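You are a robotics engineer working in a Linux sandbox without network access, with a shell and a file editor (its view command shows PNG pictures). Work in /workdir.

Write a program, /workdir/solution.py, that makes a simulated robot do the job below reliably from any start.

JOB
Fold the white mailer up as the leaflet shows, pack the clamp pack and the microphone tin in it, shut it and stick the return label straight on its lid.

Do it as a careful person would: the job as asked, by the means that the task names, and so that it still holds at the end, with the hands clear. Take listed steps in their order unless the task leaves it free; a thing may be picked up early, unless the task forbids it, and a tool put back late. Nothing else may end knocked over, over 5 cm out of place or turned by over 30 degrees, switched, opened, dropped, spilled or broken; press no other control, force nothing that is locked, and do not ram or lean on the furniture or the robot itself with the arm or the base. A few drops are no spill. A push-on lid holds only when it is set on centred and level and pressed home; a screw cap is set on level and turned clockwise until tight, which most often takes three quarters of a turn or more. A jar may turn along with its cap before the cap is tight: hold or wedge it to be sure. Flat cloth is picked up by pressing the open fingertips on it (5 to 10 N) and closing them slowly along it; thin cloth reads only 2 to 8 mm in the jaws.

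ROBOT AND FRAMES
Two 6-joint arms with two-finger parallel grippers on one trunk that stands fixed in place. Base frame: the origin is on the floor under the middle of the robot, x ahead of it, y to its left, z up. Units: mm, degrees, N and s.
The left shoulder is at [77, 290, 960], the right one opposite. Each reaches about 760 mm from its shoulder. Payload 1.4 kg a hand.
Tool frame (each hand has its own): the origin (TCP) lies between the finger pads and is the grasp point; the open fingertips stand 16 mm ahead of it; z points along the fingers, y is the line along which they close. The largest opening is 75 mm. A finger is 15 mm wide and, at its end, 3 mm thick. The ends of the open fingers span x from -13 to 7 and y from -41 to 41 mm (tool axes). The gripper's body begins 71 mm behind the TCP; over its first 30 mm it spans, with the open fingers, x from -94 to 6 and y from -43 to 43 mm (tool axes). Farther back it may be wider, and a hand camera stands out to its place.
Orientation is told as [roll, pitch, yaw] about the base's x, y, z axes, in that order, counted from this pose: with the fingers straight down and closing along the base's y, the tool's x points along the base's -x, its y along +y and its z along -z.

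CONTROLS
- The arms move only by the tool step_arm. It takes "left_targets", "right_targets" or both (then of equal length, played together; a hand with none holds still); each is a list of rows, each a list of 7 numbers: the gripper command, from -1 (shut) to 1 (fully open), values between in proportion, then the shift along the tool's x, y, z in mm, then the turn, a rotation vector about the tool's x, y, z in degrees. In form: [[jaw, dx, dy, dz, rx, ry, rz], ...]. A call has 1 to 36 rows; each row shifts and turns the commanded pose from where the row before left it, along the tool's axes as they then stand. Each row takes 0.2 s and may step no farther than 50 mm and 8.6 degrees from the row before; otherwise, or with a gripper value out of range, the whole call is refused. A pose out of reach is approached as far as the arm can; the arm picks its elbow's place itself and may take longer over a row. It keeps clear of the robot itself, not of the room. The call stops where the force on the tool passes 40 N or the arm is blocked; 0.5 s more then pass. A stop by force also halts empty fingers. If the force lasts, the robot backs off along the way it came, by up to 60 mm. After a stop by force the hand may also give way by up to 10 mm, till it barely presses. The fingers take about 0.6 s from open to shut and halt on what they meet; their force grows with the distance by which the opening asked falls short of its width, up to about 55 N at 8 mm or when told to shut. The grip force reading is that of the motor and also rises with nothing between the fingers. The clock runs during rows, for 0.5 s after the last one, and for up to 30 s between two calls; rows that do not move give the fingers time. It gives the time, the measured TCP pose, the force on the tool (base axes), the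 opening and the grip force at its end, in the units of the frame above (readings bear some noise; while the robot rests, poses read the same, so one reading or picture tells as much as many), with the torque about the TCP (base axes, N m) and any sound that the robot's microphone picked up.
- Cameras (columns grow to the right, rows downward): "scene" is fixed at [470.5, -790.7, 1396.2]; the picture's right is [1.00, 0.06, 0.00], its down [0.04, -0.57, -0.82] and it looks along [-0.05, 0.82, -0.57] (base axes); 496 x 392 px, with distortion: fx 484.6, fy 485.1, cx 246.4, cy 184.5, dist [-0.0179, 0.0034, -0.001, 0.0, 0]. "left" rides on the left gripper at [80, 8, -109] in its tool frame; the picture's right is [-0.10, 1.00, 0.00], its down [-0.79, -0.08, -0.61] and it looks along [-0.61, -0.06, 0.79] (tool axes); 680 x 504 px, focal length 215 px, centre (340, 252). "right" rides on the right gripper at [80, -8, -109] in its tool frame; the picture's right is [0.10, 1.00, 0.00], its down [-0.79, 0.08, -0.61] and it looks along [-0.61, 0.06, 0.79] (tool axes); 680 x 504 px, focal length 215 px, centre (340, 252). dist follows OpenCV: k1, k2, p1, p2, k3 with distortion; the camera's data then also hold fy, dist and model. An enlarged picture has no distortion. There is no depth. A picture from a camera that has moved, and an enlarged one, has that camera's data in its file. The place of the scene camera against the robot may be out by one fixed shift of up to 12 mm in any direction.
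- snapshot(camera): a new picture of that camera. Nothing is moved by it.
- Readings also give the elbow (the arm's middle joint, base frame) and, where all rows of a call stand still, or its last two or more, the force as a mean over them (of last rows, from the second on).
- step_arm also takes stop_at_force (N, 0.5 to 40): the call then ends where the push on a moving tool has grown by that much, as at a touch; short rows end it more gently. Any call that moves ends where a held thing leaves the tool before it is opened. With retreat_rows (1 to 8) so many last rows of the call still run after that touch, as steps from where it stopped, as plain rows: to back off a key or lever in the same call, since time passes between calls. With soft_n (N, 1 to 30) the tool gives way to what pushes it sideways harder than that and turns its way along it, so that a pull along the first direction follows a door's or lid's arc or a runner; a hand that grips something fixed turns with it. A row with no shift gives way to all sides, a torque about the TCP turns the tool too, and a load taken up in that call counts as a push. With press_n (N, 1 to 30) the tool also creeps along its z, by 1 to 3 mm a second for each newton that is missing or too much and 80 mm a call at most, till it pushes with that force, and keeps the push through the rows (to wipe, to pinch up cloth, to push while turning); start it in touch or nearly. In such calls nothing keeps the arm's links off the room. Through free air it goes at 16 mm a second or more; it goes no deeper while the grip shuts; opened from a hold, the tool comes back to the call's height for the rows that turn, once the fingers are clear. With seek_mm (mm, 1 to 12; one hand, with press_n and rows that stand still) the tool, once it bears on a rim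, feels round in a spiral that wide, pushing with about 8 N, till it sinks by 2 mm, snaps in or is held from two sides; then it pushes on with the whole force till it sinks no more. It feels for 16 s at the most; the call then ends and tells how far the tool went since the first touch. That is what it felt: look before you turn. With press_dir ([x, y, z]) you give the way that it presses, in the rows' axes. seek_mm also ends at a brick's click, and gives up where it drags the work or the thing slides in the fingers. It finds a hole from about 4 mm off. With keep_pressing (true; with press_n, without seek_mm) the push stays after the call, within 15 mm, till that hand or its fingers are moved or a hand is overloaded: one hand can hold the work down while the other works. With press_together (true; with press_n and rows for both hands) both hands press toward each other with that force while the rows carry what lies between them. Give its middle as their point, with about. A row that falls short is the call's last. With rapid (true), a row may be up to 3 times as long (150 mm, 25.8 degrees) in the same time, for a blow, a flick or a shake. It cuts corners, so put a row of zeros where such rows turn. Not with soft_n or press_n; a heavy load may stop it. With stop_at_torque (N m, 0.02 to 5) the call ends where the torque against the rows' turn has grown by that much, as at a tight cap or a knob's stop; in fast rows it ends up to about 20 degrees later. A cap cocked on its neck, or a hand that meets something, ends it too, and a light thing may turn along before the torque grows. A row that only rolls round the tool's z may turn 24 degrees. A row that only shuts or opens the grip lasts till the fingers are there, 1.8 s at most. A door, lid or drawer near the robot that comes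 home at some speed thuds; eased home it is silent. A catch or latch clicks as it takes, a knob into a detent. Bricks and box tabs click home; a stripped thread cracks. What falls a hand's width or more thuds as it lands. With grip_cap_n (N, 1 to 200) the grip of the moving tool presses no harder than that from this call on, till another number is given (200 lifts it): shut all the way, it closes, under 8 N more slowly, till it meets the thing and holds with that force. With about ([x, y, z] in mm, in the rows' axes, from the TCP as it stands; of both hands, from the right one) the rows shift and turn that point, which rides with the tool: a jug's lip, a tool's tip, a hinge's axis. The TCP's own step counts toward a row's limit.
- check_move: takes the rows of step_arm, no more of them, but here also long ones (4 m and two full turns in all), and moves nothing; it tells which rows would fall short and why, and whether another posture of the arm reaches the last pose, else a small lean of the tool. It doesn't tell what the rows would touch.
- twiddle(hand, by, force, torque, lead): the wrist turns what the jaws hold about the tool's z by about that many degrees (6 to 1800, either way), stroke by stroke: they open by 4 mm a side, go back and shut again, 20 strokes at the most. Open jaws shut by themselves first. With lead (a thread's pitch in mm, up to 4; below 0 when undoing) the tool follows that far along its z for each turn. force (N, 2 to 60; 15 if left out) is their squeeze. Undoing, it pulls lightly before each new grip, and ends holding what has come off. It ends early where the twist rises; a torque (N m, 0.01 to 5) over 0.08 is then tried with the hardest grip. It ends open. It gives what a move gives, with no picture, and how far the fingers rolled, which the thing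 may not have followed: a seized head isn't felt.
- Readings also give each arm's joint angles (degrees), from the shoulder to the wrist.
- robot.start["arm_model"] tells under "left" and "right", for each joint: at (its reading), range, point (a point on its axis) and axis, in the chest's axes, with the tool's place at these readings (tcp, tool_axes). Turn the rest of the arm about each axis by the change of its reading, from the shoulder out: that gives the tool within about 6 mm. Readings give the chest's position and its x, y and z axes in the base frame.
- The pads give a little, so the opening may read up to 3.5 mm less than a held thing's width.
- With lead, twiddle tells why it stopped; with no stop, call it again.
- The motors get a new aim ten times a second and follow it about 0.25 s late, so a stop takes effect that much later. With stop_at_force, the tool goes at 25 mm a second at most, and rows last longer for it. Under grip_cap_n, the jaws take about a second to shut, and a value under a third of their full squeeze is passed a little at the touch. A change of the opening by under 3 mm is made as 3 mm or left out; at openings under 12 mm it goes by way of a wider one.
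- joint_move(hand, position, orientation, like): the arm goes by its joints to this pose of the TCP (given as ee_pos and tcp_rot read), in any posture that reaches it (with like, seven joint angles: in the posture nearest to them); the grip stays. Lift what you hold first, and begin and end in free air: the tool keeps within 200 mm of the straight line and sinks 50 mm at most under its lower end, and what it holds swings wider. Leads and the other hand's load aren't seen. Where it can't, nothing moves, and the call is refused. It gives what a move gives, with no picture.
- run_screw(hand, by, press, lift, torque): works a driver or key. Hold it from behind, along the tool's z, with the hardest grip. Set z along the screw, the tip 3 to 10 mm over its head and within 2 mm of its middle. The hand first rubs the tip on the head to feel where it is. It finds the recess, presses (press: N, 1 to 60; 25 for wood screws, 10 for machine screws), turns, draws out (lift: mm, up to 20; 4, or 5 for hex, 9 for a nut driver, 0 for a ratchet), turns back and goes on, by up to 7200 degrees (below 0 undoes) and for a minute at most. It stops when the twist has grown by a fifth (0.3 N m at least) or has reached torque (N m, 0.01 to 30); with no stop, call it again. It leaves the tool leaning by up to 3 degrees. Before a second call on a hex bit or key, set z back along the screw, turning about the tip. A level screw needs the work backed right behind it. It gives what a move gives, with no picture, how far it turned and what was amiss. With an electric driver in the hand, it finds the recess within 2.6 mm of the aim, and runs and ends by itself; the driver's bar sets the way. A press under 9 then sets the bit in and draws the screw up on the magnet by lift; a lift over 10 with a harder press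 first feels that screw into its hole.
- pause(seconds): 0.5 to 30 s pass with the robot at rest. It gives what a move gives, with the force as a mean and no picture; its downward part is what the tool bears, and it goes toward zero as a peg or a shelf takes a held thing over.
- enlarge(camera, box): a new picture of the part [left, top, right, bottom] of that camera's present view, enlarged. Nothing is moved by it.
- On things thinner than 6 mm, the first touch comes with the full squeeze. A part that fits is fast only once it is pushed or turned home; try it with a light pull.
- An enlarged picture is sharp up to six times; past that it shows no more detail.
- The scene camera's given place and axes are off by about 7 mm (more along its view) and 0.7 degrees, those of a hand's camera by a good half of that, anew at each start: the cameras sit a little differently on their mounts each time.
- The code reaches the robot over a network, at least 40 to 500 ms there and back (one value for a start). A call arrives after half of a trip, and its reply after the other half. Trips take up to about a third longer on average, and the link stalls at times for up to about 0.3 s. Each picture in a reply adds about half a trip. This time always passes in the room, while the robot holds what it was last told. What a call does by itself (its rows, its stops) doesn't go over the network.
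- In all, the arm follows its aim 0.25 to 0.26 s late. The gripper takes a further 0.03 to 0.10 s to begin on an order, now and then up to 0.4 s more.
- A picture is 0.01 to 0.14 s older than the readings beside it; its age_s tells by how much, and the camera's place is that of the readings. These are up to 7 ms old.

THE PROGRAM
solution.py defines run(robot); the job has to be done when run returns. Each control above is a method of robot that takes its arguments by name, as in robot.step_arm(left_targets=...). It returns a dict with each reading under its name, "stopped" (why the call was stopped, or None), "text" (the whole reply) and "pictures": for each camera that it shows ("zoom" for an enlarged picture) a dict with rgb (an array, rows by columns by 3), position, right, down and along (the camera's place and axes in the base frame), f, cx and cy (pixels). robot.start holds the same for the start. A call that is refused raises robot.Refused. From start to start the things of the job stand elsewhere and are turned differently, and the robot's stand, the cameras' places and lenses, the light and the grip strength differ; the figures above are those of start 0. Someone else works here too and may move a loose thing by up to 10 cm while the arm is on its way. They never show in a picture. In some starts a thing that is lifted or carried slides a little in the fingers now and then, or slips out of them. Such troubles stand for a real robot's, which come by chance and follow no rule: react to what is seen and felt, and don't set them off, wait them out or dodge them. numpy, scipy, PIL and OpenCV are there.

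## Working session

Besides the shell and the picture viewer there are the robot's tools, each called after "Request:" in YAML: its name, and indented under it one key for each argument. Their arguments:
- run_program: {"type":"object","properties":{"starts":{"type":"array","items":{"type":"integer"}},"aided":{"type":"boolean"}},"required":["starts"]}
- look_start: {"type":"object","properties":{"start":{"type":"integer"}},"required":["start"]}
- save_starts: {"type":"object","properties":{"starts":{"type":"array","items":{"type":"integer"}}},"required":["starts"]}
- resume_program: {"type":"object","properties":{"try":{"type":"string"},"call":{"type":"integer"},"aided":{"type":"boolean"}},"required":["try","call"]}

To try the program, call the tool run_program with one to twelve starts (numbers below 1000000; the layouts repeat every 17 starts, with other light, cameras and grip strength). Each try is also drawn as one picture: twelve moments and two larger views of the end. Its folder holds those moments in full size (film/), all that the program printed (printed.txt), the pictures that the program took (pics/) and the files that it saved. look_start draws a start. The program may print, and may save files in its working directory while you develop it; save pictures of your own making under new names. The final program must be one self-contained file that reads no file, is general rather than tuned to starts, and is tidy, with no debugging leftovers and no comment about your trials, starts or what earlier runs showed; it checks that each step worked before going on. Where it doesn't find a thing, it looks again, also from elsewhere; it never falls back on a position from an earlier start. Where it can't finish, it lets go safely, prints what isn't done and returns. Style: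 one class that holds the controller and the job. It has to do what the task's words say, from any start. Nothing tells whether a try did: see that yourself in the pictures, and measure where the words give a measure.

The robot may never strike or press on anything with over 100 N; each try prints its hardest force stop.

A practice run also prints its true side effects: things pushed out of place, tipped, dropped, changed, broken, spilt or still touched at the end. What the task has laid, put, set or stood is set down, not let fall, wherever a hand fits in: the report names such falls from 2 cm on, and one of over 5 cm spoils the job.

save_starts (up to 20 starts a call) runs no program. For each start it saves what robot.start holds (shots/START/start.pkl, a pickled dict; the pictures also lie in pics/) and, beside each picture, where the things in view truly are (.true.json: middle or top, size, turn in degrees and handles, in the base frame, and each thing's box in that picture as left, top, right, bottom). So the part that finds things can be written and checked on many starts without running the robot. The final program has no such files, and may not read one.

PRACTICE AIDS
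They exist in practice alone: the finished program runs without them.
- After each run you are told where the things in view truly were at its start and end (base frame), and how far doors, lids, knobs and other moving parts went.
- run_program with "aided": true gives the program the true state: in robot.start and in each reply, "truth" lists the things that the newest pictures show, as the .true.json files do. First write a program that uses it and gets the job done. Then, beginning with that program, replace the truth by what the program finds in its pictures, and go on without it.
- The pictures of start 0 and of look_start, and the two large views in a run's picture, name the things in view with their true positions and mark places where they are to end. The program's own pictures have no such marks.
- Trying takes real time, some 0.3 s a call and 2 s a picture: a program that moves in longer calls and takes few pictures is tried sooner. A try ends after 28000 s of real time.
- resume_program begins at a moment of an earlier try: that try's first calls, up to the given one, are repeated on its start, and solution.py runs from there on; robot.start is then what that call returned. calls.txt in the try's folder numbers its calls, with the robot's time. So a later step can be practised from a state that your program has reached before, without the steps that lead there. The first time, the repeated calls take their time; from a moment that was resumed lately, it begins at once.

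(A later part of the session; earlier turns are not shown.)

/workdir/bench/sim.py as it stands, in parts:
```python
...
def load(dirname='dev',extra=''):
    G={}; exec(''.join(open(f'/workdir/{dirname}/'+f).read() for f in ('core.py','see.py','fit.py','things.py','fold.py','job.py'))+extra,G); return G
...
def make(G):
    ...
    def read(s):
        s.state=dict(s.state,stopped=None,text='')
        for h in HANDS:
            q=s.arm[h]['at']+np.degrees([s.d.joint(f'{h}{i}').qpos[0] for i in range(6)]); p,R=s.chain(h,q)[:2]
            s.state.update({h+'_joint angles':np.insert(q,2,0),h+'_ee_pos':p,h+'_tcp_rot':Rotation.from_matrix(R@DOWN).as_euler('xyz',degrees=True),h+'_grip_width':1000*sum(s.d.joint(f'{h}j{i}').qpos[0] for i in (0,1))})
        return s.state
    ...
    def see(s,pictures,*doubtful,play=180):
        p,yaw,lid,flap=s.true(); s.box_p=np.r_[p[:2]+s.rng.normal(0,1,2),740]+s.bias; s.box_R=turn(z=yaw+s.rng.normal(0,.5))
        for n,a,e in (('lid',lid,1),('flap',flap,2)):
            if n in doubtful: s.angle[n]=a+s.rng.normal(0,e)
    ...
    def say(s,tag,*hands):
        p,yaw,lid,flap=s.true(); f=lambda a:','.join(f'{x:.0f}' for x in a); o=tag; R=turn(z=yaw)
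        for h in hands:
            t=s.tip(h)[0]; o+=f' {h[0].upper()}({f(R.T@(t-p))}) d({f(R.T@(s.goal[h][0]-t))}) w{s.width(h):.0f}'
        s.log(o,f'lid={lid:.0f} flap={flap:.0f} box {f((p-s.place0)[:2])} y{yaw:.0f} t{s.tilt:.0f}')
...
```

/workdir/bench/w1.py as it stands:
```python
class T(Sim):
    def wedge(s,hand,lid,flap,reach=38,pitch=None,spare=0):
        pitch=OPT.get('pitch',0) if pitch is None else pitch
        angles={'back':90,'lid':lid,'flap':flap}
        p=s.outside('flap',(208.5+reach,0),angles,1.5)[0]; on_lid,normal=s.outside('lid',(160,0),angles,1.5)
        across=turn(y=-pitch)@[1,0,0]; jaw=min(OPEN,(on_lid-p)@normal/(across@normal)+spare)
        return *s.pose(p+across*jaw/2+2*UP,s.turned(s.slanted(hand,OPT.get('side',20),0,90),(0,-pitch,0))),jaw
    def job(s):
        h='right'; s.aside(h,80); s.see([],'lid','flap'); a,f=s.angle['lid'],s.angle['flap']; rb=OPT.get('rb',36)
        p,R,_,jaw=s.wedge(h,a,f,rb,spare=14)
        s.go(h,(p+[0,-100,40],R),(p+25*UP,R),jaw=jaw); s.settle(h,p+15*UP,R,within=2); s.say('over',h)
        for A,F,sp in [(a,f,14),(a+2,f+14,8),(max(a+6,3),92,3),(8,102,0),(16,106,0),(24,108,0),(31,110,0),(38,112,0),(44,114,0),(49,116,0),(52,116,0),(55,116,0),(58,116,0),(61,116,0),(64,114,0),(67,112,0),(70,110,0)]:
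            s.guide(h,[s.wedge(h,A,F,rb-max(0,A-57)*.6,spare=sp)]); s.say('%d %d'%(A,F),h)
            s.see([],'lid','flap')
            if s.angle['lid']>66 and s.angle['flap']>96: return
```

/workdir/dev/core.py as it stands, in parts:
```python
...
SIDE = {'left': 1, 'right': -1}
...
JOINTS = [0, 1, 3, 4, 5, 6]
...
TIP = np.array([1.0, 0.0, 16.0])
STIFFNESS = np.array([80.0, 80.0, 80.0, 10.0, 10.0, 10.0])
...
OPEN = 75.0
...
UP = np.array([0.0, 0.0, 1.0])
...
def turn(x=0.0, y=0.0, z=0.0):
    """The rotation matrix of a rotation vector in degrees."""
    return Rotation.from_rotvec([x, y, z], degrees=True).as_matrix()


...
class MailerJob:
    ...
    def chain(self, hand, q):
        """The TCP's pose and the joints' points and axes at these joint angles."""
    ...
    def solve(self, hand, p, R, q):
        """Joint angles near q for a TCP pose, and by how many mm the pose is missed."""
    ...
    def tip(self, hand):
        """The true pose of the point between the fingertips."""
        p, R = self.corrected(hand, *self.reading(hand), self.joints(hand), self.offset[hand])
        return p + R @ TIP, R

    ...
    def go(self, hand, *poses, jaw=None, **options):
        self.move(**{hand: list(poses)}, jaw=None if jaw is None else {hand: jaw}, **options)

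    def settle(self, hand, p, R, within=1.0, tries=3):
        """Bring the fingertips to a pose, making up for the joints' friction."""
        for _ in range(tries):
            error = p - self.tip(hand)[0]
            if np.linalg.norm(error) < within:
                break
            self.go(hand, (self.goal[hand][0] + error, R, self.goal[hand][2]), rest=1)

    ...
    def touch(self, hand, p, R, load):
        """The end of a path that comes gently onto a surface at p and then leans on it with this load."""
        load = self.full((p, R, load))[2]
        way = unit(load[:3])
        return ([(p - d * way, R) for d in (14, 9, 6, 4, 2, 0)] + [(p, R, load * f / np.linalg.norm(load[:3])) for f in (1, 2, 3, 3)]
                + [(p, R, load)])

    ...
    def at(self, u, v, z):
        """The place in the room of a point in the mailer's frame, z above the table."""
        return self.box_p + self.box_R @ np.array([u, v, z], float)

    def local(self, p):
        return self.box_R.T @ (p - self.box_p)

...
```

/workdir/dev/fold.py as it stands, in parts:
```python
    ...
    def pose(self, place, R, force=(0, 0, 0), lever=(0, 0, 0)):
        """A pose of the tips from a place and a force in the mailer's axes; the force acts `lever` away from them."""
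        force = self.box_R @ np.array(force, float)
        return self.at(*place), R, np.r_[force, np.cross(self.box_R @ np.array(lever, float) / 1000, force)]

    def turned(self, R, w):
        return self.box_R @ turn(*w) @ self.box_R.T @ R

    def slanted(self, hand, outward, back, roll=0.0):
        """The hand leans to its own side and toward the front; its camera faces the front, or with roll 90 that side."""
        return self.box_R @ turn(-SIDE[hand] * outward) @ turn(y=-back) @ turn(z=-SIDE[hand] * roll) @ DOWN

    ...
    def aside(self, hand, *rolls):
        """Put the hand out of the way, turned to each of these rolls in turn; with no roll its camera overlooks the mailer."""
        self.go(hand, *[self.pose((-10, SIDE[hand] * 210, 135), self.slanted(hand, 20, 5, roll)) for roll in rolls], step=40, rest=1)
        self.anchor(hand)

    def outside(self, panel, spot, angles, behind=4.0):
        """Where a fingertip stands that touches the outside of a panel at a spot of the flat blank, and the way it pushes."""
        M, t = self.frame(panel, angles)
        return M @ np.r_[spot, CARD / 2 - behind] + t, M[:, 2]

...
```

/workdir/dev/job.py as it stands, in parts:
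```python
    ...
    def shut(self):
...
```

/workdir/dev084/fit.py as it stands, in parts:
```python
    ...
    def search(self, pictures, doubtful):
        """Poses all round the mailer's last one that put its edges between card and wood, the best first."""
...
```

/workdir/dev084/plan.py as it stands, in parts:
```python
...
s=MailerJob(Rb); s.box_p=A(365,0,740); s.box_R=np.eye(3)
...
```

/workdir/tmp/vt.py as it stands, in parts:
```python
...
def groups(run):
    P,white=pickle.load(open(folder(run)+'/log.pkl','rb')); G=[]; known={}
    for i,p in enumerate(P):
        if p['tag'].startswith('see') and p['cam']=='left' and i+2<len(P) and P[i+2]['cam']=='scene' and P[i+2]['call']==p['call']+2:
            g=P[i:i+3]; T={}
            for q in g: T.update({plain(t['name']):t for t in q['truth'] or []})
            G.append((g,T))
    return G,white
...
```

```bash
cd /workdir/bench && sed -i "s/OPT.get('side',20)/OPT.get('side',34)/; s/p+\[0,-100,40\]/p+[0,-120,25]/" w1.py && time python3 ev.py w1.py 30 '[0,3]'
```

```text
-- 0 {'mu': 0.78, 'table': 0.29, 'card': 0.31, 'mass': 0.08, 'M': 0.21, 'ratio': 1.12, 'fric': 1.53, 'E': 1.05, 'k': 1.01, 'f0': 61.72}
over R(43,0,193) d(-1,1,-3) w47 lid=-2 flap=62 box -0,0 y-3 t0
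-1 63 R(44,1,183) d(-1,1,-7) w47 lid=-2 flap=64 box -0,0 y-3 t0
0 77 R(34,1,165) d(-1,-2,-3) w44 lid=0 flap=86 box 0,-0 y-3 t0
4 92 R(27,1,161) d(-3,-4,-6) w41 lid=3 flap=89 box -0,-0 y-3 t0
8 102 R(25,1,160) d(-10,-7,-18) w38 lid=4 flap=90 box -0,0 y-2 t0
16 106 R(18,1,159) d(-23,-13,-37) w38 lid=9 flap=89 box 2,6 y-2 t0
24 108 R(3,1,155) d(-25,-19,-44) w40 lid=18 flap=81 box 5,12 y-0 t0
31 110 R(-20,-4,130) d(-12,-19,-29) w42 lid=37 flap=77 box 12,17 y2 t0
38 112 R(-25,-4,114) d(-2,-14,-23) w45 lid=46 flap=78 box 16,18 y2 t0
44 114 R(-30,-4,104) d(-2,-14,-22) w49 lid=54 flap=72 box 34,21 y3 t0
49 116 R(-31,-4,95) d(-2,-12,-21) w53 lid=60 flap=71 box 52,25 y3 t0
52 116 R(-30,-4,91) d(-2,-12,-22) w56 lid=62 flap=70 box 71,30 y3 t0
55 116 R(-29,-4,88) d(-2,-12,-23) w60 lid=63 flap=71 box 88,35 y4 t0
58 116 R(-29,-4,85) d(-3,-13,-25) w64 lid=64 flap=71 box 107,40 y4 t0
61 116 R(-28,-4,84) d(-4,-12,-27) w67 lid=64 flap=72 box 126,46 y5 t0
64 114 R(-27,-5,82) d(-4,-12,-28) w71 lid=64 flap=72 box 144,53 y5 t0
-- 3 {'mu': 0.45, 'table': 0.29, 'card': 0.54, 'mass': 0.11, 'M': 0.11, 'ratio': 0.98, 'fric': 1.37, 'E': 0.93, 'k': 1.05, 'f0': 63.57}
over R(58,1,196) d(-1,0,-2) w47 lid=-6 flap=64 box 0,0 y0 t0
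-6 63 R(56,1,180) d(-1,1,-2) w47 lid=-5 flap=67 box 0,0 y0 t0
-4 77 R(48,1,170) d(-1,1,1) w44 lid=-2 flap=81 box 0,-0 y0 t0
3 92 R(32,1,162) d(-4,-1,-2) w41 lid=6 flap=87 box -0,0 y0 t0
8 102 R(23,1,153) d(-4,-6,-6) w37 lid=11 flap=98 box -0,-0 y1 t0
16 106 R(6,1,138) d(0,-6,-5) w38 lid=23 flap=101 box 1,-1 y1 t0
24 108 R(-4,0,129) d(2,-4,-5) w40 lid=30 flap=99 box 6,-3 y1 t0
31 110 R(-9,0,123) d(3,-6,-9) w42 lid=35 flap=96 box 11,-4 y1 t0
38 112 R(-17,1,115) d(2,-8,-15) w45 lid=43 flap=90 box 21,-2 y1 t0
44 114 R(-27,0,97) d(2,-7,-12) w49 lid=59 flap=76 box 37,-4 y1 t0
49 116 R(-27,1,89) d(1,-5,-9) w53 lid=65 flap=74 box 55,-5 y3 t0
52 116 R(-26,1,87) d(1,-5,-9) w56 lid=65 flap=75 box 73,-6 y5 t0
55 116 R(-25,2,84) d(1,-5,-10) w60 lid=67 flap=74 box 90,-6 y6 t0
58 116 R(-24,2,80) d(0,-6,-11) w64 lid=70 flap=73 box 109,-5 y7 t0
61 116 R(-23,2,77) d(-0,-7,-13) w67 lid=72 flap=72 box 125,-5 y8 t0
64 114 R(-21,2,74) d(-1,-7,-14) w71 lid=74 flap=71 box 140,-5 y9 t0
67 112 R(-19,1,71) d(-1,-7,-15) w75 lid=77 flap=70 box 152,-5 y10 t0
70 110 R(-17,1,68) d(-2,-8,-17) w75 lid=81 flap=67 box 163,-4 y10 t0
bad 0 ok0 peak 90 lid 64 flap 72 dx 144 yaw 5 tilt 0 n19 a pose is out of reach mu 0.78 M 0.21
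bad 1 ok0 peak 109 lid 80 flap 69 dx 92 yaw -0 tilt 0 n21  mu 0.71 M 0.14
bad 2 ok0 peak 100 lid 70 flap 68 dx 162 yaw 2 tilt 0 n17 a pose is out of reach mu 0.56 M 0.18
bad 3 ok0 peak 102 lid 81 flap 67 dx 163 yaw 10 tilt 0 n21  mu 0.45 M 0.11
bad 4 ok0 peak 103 lid 68 flap 66 dx 158 yaw -1 tilt 0 n18 a pose is out of reach mu 0.97 M 0.18
bad 5 ok0 peak 108 lid 83 flap 64 dx 149 yaw 3 tilt 0 n22  mu 0.88 M 0.11
in 0/30, good 0;
real	0m11.202s
user	0m20.712s
sys	0m0.103s
```

```bash
cd /workdir/bench && sed -i "s/\[(a,f,14),(a+2,f+14,8),(max(a+6,3),92,3),(8,102,0),(16,106,0)/[(a,f,14),(a+2,f+14,16),(a+5,92,16),(a+6,104,16),(a+7,112,14),(a+8,112,0),(9,110,0),(16,108,0)/" w1.py && time python3 ev.py w1.py 30 '[0,3]'
```

```text
-- 0 {'mu': 0.78, 'table': 0.29, 'card': 0.31, 'mass': 0.08, 'M': 0.21, 'ratio': 1.12, 'fric': 1.53, 'E': 1.05, 'k': 1.01, 'f0': 61.72}
over R(43,0,193) d(-1,1,-3) w47 lid=-2 flap=62 box -0,0 y-3 t0
-1 63 R(44,1,183) d(-1,1,-7) w47 lid=-2 flap=64 box -0,0 y-3 t0
0 77 R(38,1,165) d(-0,-2,-3) w52 lid=0 flap=86 box 0,-0 y-3 t0
3 92 R(34,1,161) d(-2,-4,-5) w54 lid=3 flap=90 box -0,-0 y-3 t0
4 104 R(31,1,153) d(-1,-6,-8) w53 lid=4 flap=98 box -0,-0 y-3 t0
5 112 R(29,1,148) d(-1,-6,-11) w50 lid=5 flap=105 box -0,-0 y-2 t0
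6 112 R(27,1,145) d(-5,-6,-12) w37 lid=5 flap=112 box -0,0 y-2 t0
9 110 R(22,1,144) d(-8,-9,-13) w37 lid=9 flap=110 box -0,1 y-2 t0
16 108 R(13,1,142) d(-13,-11,-17) w39 lid=14 flap=105 box -0,2 y-2 t0
24 108 R(-2,1,136) d(-12,-15,-24) w40 lid=25 flap=96 box -0,2 y-2 t0
31 110 R(-13,2,123) d(-5,-15,-22) w42 lid=36 flap=92 box -0,2 y-2 t0
38 112 R(-18,2,117) d(-1,-16,-26) w45 lid=41 flap=88 box 3,1 y-2 t0
44 114 R(-25,2,109) d(-2,-18,-27) w49 lid=49 flap=80 box 16,-0 y-2 t0
49 116 R(-31,1,95) d(-0,-15,-21) w53 lid=60 flap=70 box 34,-7 y-2 t0
52 116 R(-31,1,90) d(-2,-14,-21) w56 lid=63 flap=70 box 55,-9 y-1 t0
55 116 R(-30,1,87) d(-3,-13,-22) w60 lid=65 flap=69 box 74,-9 y-0 t0
58 116 R(-29,0,84) d(-4,-14,-23) w64 lid=66 flap=69 box 95,-8 y1 t0
61 116 R(-29,-0,83) d(-5,-13,-25) w67 lid=66 flap=69 box 115,-6 y3 t0
64 114 R(-27,-0,80) d(-5,-13,-25) w71 lid=67 flap=70 box 131,-6 y4 t0
67 112 R(-27,-0,80) d(-6,-13,-28) w75 lid=66 flap=70 box 150,-3 y5 t0
70 110 R(-26,-0,79) d(-7,-13,-30) w75 lid=66 flap=71 box 166,0 y7 t0
-- 3 {'mu': 0.45, 'table': 0.29, 'card': 0.54, 'mass': 0.11, 'M': 0.11, 'ratio': 0.98, 'fric': 1.37, 'E': 0.93, 'k': 1.05, 'f0': 63.57}
over R(58,1,196) d(-1,0,-2) w47 lid=-6 flap=64 box 0,0 y0 t0
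-6 63 R(56,1,180) d(-1,1,-2) w47 lid=-5 flap=67 box 0,0 y0 t0
-4 77 R(52,1,170) d(-1,1,1) w52 lid=-2 flap=81 box 0,-0 y0 t0
-1 92 R(45,1,164) d(-2,-1,-2) w54 lid=1 flap=88 box -0,0 y0 t0
0 104 R(43,1,158) d(-2,-6,-6) w53 lid=2 flap=99 box -0,-0 y0 t0
0 112 R(42,1,151) d(-2,-7,-8) w49 lid=3 flap=110 box 0,0 y0 t0
1 112 R(34,1,148) d(-3,-7,-9) w35 lid=4 flap=114 box 0,0 y0 t0
9 110 R(22,-1,143) d(-4,-8,-9) w37 lid=9 flap=112 box 0,0 y0 t0
16 108 R(11,-1,138) d(-5,-8,-9) w38 lid=18 flap=108 box 0,0 y0 t0
24 108 R(-1,-1,128) d(-3,-8,-8) w40 lid=28 flap=105 box 0,-0 y0 t0
31 110 R(-5,-1,122) d(-2,-7,-11) w42 lid=33 flap=104 box 0,-0 y0 t0
38 112 R(-9,-1,114) d(-2,-6,-16) w45 lid=39 flap=104 box 2,-1 y1 t0
44 114 R(-15,-1,100) d(-2,-7,-16) w49 lid=50 flap=102 box 8,1 y0 t0
49 116 R(-26,-0,85) d(3,-6,-10) w53 lid=68 flap=76 box 22,-0 y1 t0
52 116 R(-25,-1,86) d(2,-5,-8) w56 lid=66 flap=79 box 39,-1 y1 t0
55 116 R(-24,-0,84) d(1,-5,-10) w60 lid=66 flap=79 box 55,-1 y2 t0
58 116 R(-22,0,80) d(0,-6,-12) w64 lid=69 flap=79 box 69,-1 y4 t0
61 116 R(-21,0,77) d(-0,-7,-13) w67 lid=72 flap=77 box 84,0 y4 t0
64 114 R(-19,-0,74) d(-1,-7,-14) w71 lid=74 flap=76 box 98,1 y5 t0
67 112 R(-17,0,71) d(-1,-8,-15) w75 lid=76 flap=75 box 112,3 y5 t0
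70 110 R(-17,-0,68) d(-2,-9,-17) w75 lid=80 flap=72 box 123,3 y6 t0
bad 0 ok0 peak 112 lid 66 flap 71 dx 166 yaw 7 tilt 0 n24  mu 0.78 M 0.21
bad 1 ok0 peak 113 lid 63 flap 97 dx 53 yaw -2 tilt 0 n24  mu 0.71 M 0.14
bad 2 ok0 peak 116 lid 71 flap 80 dx 105 yaw 7 tilt 0 n24  mu 0.56 M 0.18
bad 3 ok0 peak 114 lid 80 flap 72 dx 123 yaw 6 tilt 0 n24  mu 0.45 M 0.11
bad 4 ok0 peak 113 lid 68 flap 71 dx 166 yaw 2 tilt 0 n23 a pose is out of reach mu 0.97 M 0.18
bad 5 ok0 peak 116 lid 82 flap 70 dx 123 yaw -1 tilt 0 n25  mu 0.88 M 0.11
in 0/30, good 0;
real	0m11.716s
user	0m21.660s
sys	0m0.105s
```

```bash
cd /workdir/bench && ls ../runs/089_start137/ && cat > w2.py <<'E'
class T(Sim):
    def wedge(s,hand,lid,flap,reach=38,pitch=None,spare=0):
        pitch=OPT.get('pitch',0)*np.clip(lid/50,0,1)
        angles={'back':90,'lid':lid,'flap':flap}
        p=s.outside('flap',(208.5+reach,0),angles,1.5)[0]; on_lid,normal=s.outside('lid',(160,0),angles,1.5)
        across=turn(y=-pitch)@[1,0,0]; jaw=min(OPEN,(on_lid-p)@normal/(across@normal)+spare)
        return *s.pose(p+across*jaw/2+2*UP,s.turned(s.slanted(hand,OPT.get('side',34),0,90),(0,-pitch,0))),jaw
    def guide(s,hand,poses):
        for p,*rest in poses:
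            lag=np.clip(s.goal[hand][0]-s.tip(hand)[0],-35,35)
            s.go(hand,(p+lag,*rest),step=7,rest=1)
    def block(s,h):
        R=s.slanted(h,45,0); side=SIDE[h]; jaw=OPT.get('sj',56); low=np.array([0,side*jaw/2*.707,-jaw/2*.707])
        s.go(h,s.pose((85,side*150,120),R),s.pose((75,side*12,45),R),jaw=jaw,rest=1)
        p=s.at(*(np.array([64,side*25,2])-low)); s.settle(h,p+8*UP,R,within=1.5,tries=2); shift=s.goal[h][0]-p-8*UP
        s.go(h,*s.touch(h,*s.pose(s.local(p+shift),R,-8*UP,low))[2:],rest=1); s.say('block',h)
    def job(s):
        s.block('left')
        h='right'; s.aside(h,80); s.see([],'lid','flap'); a,f=s.angle['lid'],s.angle['flap']; rb=OPT.get('rb',38); F=OPT.get('F',116)
        p,R,_,jaw=s.wedge(h,a,f,rb,spare=14)
        s.go(h,(p+[0,-120,25],R),(p+25*UP,R),jaw=jaw); s.settle(h,p+15*UP,R,within=2); s.say('over',h)
        for A,F,sp in [(a,f,14),(a+2,f+14,16),(a+5,92,16),(a+6,104,16),(a+7,112,14),(a+8,112,0),(9,112,0),(16,112,0),(24,112,0),(31,112,0),(38,F,0),(44,F,0),(49,F,0),(52,F,0),(55,F,0),(58,F,0),(61,F,0),(64,F-2,0),(67,F-4,0),(70,F-6,0)]:
            s.guide(h,[s.wedge(h,A,F,rb-max(0,A-8)*OPT.get('dr',.12),spare=sp)]); s.say('%d %d'%(A,F),h,'left')
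            s.see([],'lid','flap')
            if s.angle['lid']>66 and s.angle['flap']>96: return
E
time python3 ev.py w2.py 30 '[0]'
```

```text
calls.txt
film
film.png
hist.pkl
lines.txt
log.pkl
pics
printed.txt
snap.pkl
solution.py
-- 0 {'mu': 0.78, 'table': 0.29, 'card': 0.31, 'mass': 0.08, 'M': 0.21, 'ratio': 1.12, 'fric': 1.53, 'E': 1.05, 'k': 1.01, 'f0': 61.72}
block L(63,5,22) d(-5,-1,-8) w55 lid=-2 flap=62 box -2,-0 y-3 t0
over R(41,0,193) d(-0,1,-3) w49 lid=-2 flap=62 box -2,-0 y-3 t0
-1 63 R(43,1,185) d(-1,1,-8) w49 L(63,5,22) d(-5,-1,-8) w55 lid=-2 flap=63 box -2,-0 y-3 t0
0 77 R(36,1,164) d(-0,-2,-3) w54 L(63,5,22) d(-5,-1,-8) w55 lid=0 flap=87 box -2,-0 y-3 t0
3 92 R(32,1,161) d(-2,-4,-5) w56 L(63,5,22) d(-5,-1,-8) w55 lid=3 flap=90 box -2,-0 y-2 t0
4 104 R(30,1,152) d(-1,-7,-8) w55 L(63,4,22) d(-5,-1,-8) w55 lid=5 flap=99 box -2,-0 y-2 t0
5 112 R(28,1,147) d(-0,-7,-11) w52 L(63,4,22) d(-5,-1,-8) w55 lid=5 flap=105 box -2,-0 y-2 t0
6 112 R(26,1,144) d(-5,-7,-12) w39 L(64,3,22) d(-5,-1,-8) w55 lid=5 flap=112 box -2,0 y-2 t0
9 112 R(22,1,143) d(-9,-11,-13) w39 L(64,3,22) d(-5,-1,-8) w55 lid=8 flap=111 box -2,1 y-1 t0
16 112 R(16,1,142) d(-16,-13,-20) w39 L(64,1,22) d(-5,-1,-8) w55 lid=12 flap=109 box -2,2 y-1 t0
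24 112 R(-2,1,133) d(-13,-16,-26) w40 L(64,1,22) d(-5,-1,-8) w55 lid=26 flap=99 box -2,2 y-1 t0
31 112 R(-17,2,121) d(-5,-17,-27) w41 L(62,0,22) d(-5,-1,-8) w55 lid=40 flap=89 box 0,2 y-1 t0
38 116 R(-22,2,110) d(7,-18,-28) w42 L(62,0,22) d(-5,-1,-8) w56 lid=48 flap=86 box 1,2 y-1 t0
44 116 R(-22,2,103) d(16,-22,-29) w46 L(61,-0,22) d(-5,-1,-8) w56 lid=53 flap=88 box 1,2 y-1 t0
49 116 R(-19,2,97) d(22,-26,-32) w49 L(61,-0,22) d(-5,-1,-8) w56 lid=55 flap=95 box 1,3 y-1 t0
52 116 R(-16,3,93) d(25,-29,-34) w52 L(61,-0,22) d(-5,-1,-8) w56 lid=56 flap=100 box 2,4 y-2 t0
55 116 R(-15,3,89) d(26,-31,-36) w55 L(61,0,22) d(-5,-1,-8) w56 lid=59 flap=104 box 2,4 y-2 t0
58 116 R(-13,3,86) d(27,-35,-39) w59 L(61,0,22) d(-5,-1,-8) w56 lid=60 flap=105 box 2,4 y-2 t0
61 116 R(-11,3,82) d(27,-37,-39) w64 L(61,-0,22) d(-6,-1,-8) w56 lid=62 flap=105 box 3,4 y-2 t0
64 114 R(-9,3,77) d(25,-39,-39) w70 L(61,-1,22) d(-6,-1,-8) w56 lid=65 flap=105 box 3,4 y-1 t0
67 112 R(-7,3,74) d(22,-39,-40) w75 L(61,-1,22) d(-6,-1,-8) w56 lid=67 flap=104 box 3,4 y-1 t0
bad 4 ok0 peak 114 lid 60 flap 100 dx 5 yaw -1 tilt 0 n28  mu 0.97 M 0.18
bad 5 ok0 peak 116 lid 75 flap 85 dx 5 yaw 0 tilt 4 n29  mu 0.88 M 0.11
bad 6 ok0 peak 109 lid 68 flap 93 dx 6 yaw 6 tilt 1 n28  mu 0.72 M 0.23
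bad 8 ok0 peak 116 lid 62 flap 112 dx 5 yaw 1 tilt 0 n28  mu 0.60 M 0.21
bad 9 ok0 peak 112 lid 68 flap 92 dx 10 yaw -1 tilt 0 n29  mu 0.92 M 0.19
bad 10 ok0 peak 113 lid 85 flap 57 dx 5 yaw 3 tilt 0 n28  mu 0.97 M 0.17
in 14/30, good 14; peak [111. 115. 119. 119.] dx [3. 6. 9.] tilt 5.0 calls 27.0
real	0m20.124s
user	0m36.939s
sys	0m0.111s
```

```bash
cd /workdir/bench && cat > w3.py <<'E'
exec(open('w2.py').read())
class T(T):
    def wedge(s,hand,lid,flap,reach=38,spare=0,pitch=0):
        angles={'back':90,'lid':lid,'flap':flap}
        p=s.outside('flap',(208.5+reach,0),angles,1.5)[0]; on_lid,normal=s.outside('lid',(160,0),angles,1.5)
        across=turn(y=-pitch)@[1,0,0]; jaw=min(OPEN,(on_lid-p)@normal/(across@normal)+spare)
        R=s.turned(s.slanted(hand,OPT.get('side',34),0,90),(0,-pitch,0))
        return *s.pose(p+across*jaw/2+2*turn(y=-pitch)@UP,R),jaw
    def job(s):
        if OPT.get('stop'): s.block('left')
        h='right'; s.aside(h,80); s.see([],'lid','flap'); a,f=s.angle['lid'],s.angle['flap']; rb=OPT.get('rb',38); F=OPT.get('F',116); p0=OPT.get('p0',0); k=OPT.get('k',1)
        p,R,_,jaw=s.wedge(h,a,f,rb,14)
        s.go(h,(p+[0,-120,25],R),(p+25*UP,R),jaw=jaw); s.settle(h,p+15*UP,R,within=2); s.say('over',h)
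        for A,B,sp,pp in [(a,f,14,0),(a+2,f+14,16,0),(a+5,92,16,0),(a+6,104,16,p0/2),(a+7,F,14,p0),(a+8,F,0,p0)]:
            s.guide(h,[s.wedge(h,A,B,rb,sp,pp)]); s.say('%d %d'%(A,B),h)
        a=a+8
        for A in (12,20,28,36,43,49,54,58,62,66,70,72):
            s.see([],'lid','flap')
            if s.angle['lid']>66 and s.angle['flap']>96: return
            s.guide(h,[s.wedge(h,A,F,rb,0,p0+k*(A-a))]); s.say('%d'%A,h)
        s.see([],'lid','flap')
E
python3 ev.py w3.py 20 '[0]'; for o in "k=.8" "k=1.15 p0=-10" "stop=1" "p0=-15" "p0=-15 stop=1"; do echo $o; python3 ev.py w3.py 20 $o nb=0; done
```

```text
-- 0 {'mu': 0.78, 'table': 0.29, 'card': 0.31, 'mass': 0.08, 'M': 0.21, 'ratio': 1.12, 'fric': 1.53, 'E': 1.05, 'k': 1.01, 'f0': 61.72}
over R(42,0,194) d(-1,1,-3) w49 lid=-2 flap=62 box -0,0 y-3 t0
-1 63 R(43,1,184) d(-1,1,-7) w49 lid=-2 flap=64 box -0,0 y-3 t0
0 77 R(36,1,164) d(0,0,-2) w54 lid=0 flap=87 box 0,-0 y-3 t0
3 92 R(33,1,160) d(-1,-0,-3) w56 lid=3 flap=90 box 0,-0 y-3 t0
4 104 R(31,1,152) d(-0,-1,-5) w55 lid=4 flap=100 box 0,0 y-3 t0
5 116 R(30,1,144) d(1,-1,-8) w51 lid=5 flap=109 box 0,0 y-3 t0
6 116 R(28,1,142) d(-5,-2,-9) w38 lid=4 flap=116 box -0,1 y-3 t0
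12 R(19,1,139) d(-10,-7,-10) w37 lid=11 flap=116 box 0,2 y-4 t0
20 R(5,1,133) d(-12,-9,-11) w38 lid=21 flap=115 box -1,2 y-4 t0
28 R(-5,1,126) d(-10,-10,-11) w38 lid=29 flap=114 box -4,1 y-5 t0
36 R(-17,1,116) d(-8,-10,-9) w38 lid=39 flap=111 box -5,-0 y-6 t1
43 R(-25,1,110) d(-5,-10,-13) w38 lid=42 flap=112 box -5,-1 y-6 t3
49 R(-30,1,103) d(-4,-12,-18) w37 lid=48 flap=113 box -2,-4 y-9 t4
54 R(-32,1,94) d(-4,-12,-18) w38 lid=55 flap=112 box -1,-7 y-12 t4
58 R(-34,1,88) d(-3,-12,-17) w38 lid=60 flap=111 box -0,-13 y-15 t4
62 R(-36,1,79) d(-2,-8,-13) w38 lid=66 flap=109 box -2,-20 y-17 t4
66 R(-39,1,76) d(-1,-7,-13) w37 lid=67 flap=110 box -0,-24 y-20 t4
bad 3 ok0 peak 119 lid 62 flap 83 dx 137 yaw 1 tilt 0 n22  mu 0.45 M 0.11
bad 11 ok0 peak 120 lid 57 flap 83 dx 129 yaw -5 tilt 0 n23  mu 0.48 M 0.12
bad 12 ok0 peak 116 lid 61 flap 82 dx 121 yaw 1 tilt 0 n22  mu 0.55 M 0.15
bad 14 ok0 peak 123 lid 74 flap 87 dx 166 yaw -14 tilt 0 n22  mu 0.90 M 0.18
bad 15 ok0 peak 117 lid 72 flap 85 dx 164 yaw -5 tilt 0 n23  mu 0.82 M 0.17
bad 17 ok0 peak 118 lid 72 flap 85 dx 204 yaw 10 tilt 0 n22  mu 0.91 M 0.13
in 13/20, good 13; peak [116. 120. 123. 124.] dx [-6. 20. 53.] tilt 4.0 calls 22.0
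k=.8
in 11/20, good 11; peak [116. 120. 122. 123.] dx [19. 26. 52.] tilt 1.0 calls 20.0
k=1.15 p0=-10
in 18/20, good 15; peak [119. 126. 129. 129.] dx [-13.  -1.  63.] tilt 9.0 calls 24.0
stop=1
in 17/20, good 17; peak [115. 120. 123. 124.] dx [-9.  4.  9.] tilt 4.0 calls 25.0
p0=-15
in 18/20, good 15; peak [117. 125. 129. 129.] dx [-54.  -9. 108.] tilt 5.0 calls 23.0
p0=-15 stop=1
in 20/20, good 17; peak [117. 125. 128. 129.] dx [-54.  -6.  10.] tilt 4.0 calls 25.0
```

```bash
cd /workdir/bench && cat > t2.py <<'E'
from sim import *
from multiprocessing import Pool
import re
Sim=make(load('dev084'))
def one(a):
    mu,seed=a; s=Sim(seed,mu=mu)
    try: s.shut()
    except RuntimeError as e: pass
    L=[tuple(map(int,re.search(r'lid=(-?\d+) flap=(\d+) box (-?\d+)',l).groups())) for l in s.lines if l.startswith('lid')]
    if not L or max(x[1] for x in L)<103: return None
    k=[x for x in L if x[0]>44]
    return (max(x[1] for x in L),*k[0],k[0][2]-L[0][2],round(s.P['M'],2)) if k else None
with Pool(2) as P:
    for mu in (.4,.55,.7,.85,1.0,1.3): print(mu,[(r[0],r[1],r[2],r[4],r[5]) for r in P.map(one,[(mu,k) for k in range(24)]) if r][:7])
E
python3 t2.py
```

```text
0.4 [(104, 60, 75, 20, 0.14), (103, 50, 86, 17, 0.12)]
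0.55 [(105, 46, 93, 10, 0.11)]
0.7 []
0.85 []
1.0 [(103, 48, 93, 15, 0.11)]
1.3 [(104, 50, 76, 19, 0.11)]
```

```bash
cd /workdir && cat > tmp/jf2.py <<'E'
exec(open('/workdir/dev/plan.py').read())
import sys
for run,a,b in (('084_start137',513,529),('084_start139',520,536),('084_start144',533,551),('086_start137',518,521),('088_start137',514,517),('088_start137',539,546),('089_start137',527,530)):
    H,arm=pickle.load(open(f'/workdir/runs/{run}/hist.pkl','rb')); s.arm=arm; o=[]
    for r in H:
        if not a<=r['call']<=b: continue
        h='right'; q=np.array(r['state'][h+'_joint angles'])[JOINTS]; qc,miss=s.solve(h,*r['cmd'][h],q)
        p,R,P,ax=s.chain(h,q); J=np.cross(ax,(p+R@TIP-P)/1000); tau=np.radians(qc-q)*STIFFNESS; w=1/np.array([.25,.77,.35,.06,.06,.06])
        F=np.linalg.lstsq(J*w[:,None],tau*w,rcond=None)[0]; o.append(f"{r['call']}:z{(p+R@TIP)[2]-740:.0f}({F[0]:.1f},{F[2]:.1f})")
    print(run,' '.join(o))
E
python3 tmp/jf2.py
```

```text
084_start137 513:z207(0.3,-0.0) 514:z153(1.0,0.7) 515:z150(-0.2,-1.7) 516:z150(-0.2,-1.6) 517:z150(-0.3,-1.6) 518:z150(-0.3,-1.4) 520:z148(-0.5,-3.1) 522:z146(-0.4,-5.4) 524:z138(0.2,-5.2) 526:z119(2.0,-5.8) 528:z110(1.7,-2.7)
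084_start139 520:z210(-0.1,1.0) 521:z153(1.2,-2.1) 522:z151(0.1,-4.1) 523:z151(0.1,-4.1) 524:z151(0.1,-3.9) 525:z151(0.1,-3.8) 527:z149(-0.1,-5.7) 529:z146(-0.3,-6.5) 531:z133(0.3,-5.0) 533:z114(2.0,-4.5) 535:z107(0.3,-0.7)
084_start144 533:z217(0.3,-0.6) 534:z159(1.3,-6.6) 535:z152(0.6,-5.3) 536:z152(0.5,-5.2) 537:z152(0.5,-4.9) 538:z152(0.5,-4.9) 540:z140(1.2,-6.7) 542:z132(0.7,-5.2) 544:z126(1.3,-7.2) 546:z112(1.9,-6.0) 548:z108(2.8,-6.2) 550:z104(2.6,-5.3)
086_start137 518:z195(0.2,0.1) 519:z194(0.1,1.0) 520:z122(-0.5,-0.6)
088_start137 514:z205(0.3,-1.0) 515:z194(0.2,-0.6) 516:z166(0.9,-6.4) 517:z198(-0.3,3.1)
088_start137 539:z202(0.3,-0.6) 540:z195(0.2,-0.9) 541:z176(0.0,-2.6) 542:z163(-0.6,-1.5) 543:z140(-0.5,1.6) 544:z123(0.1,-3.3) 545:z121(0.3,-2.3)
089_start137 527:z210(-0.1,1.2) 528:z199(-0.0,0.6) 529:z122(0.6,-2.2)
```

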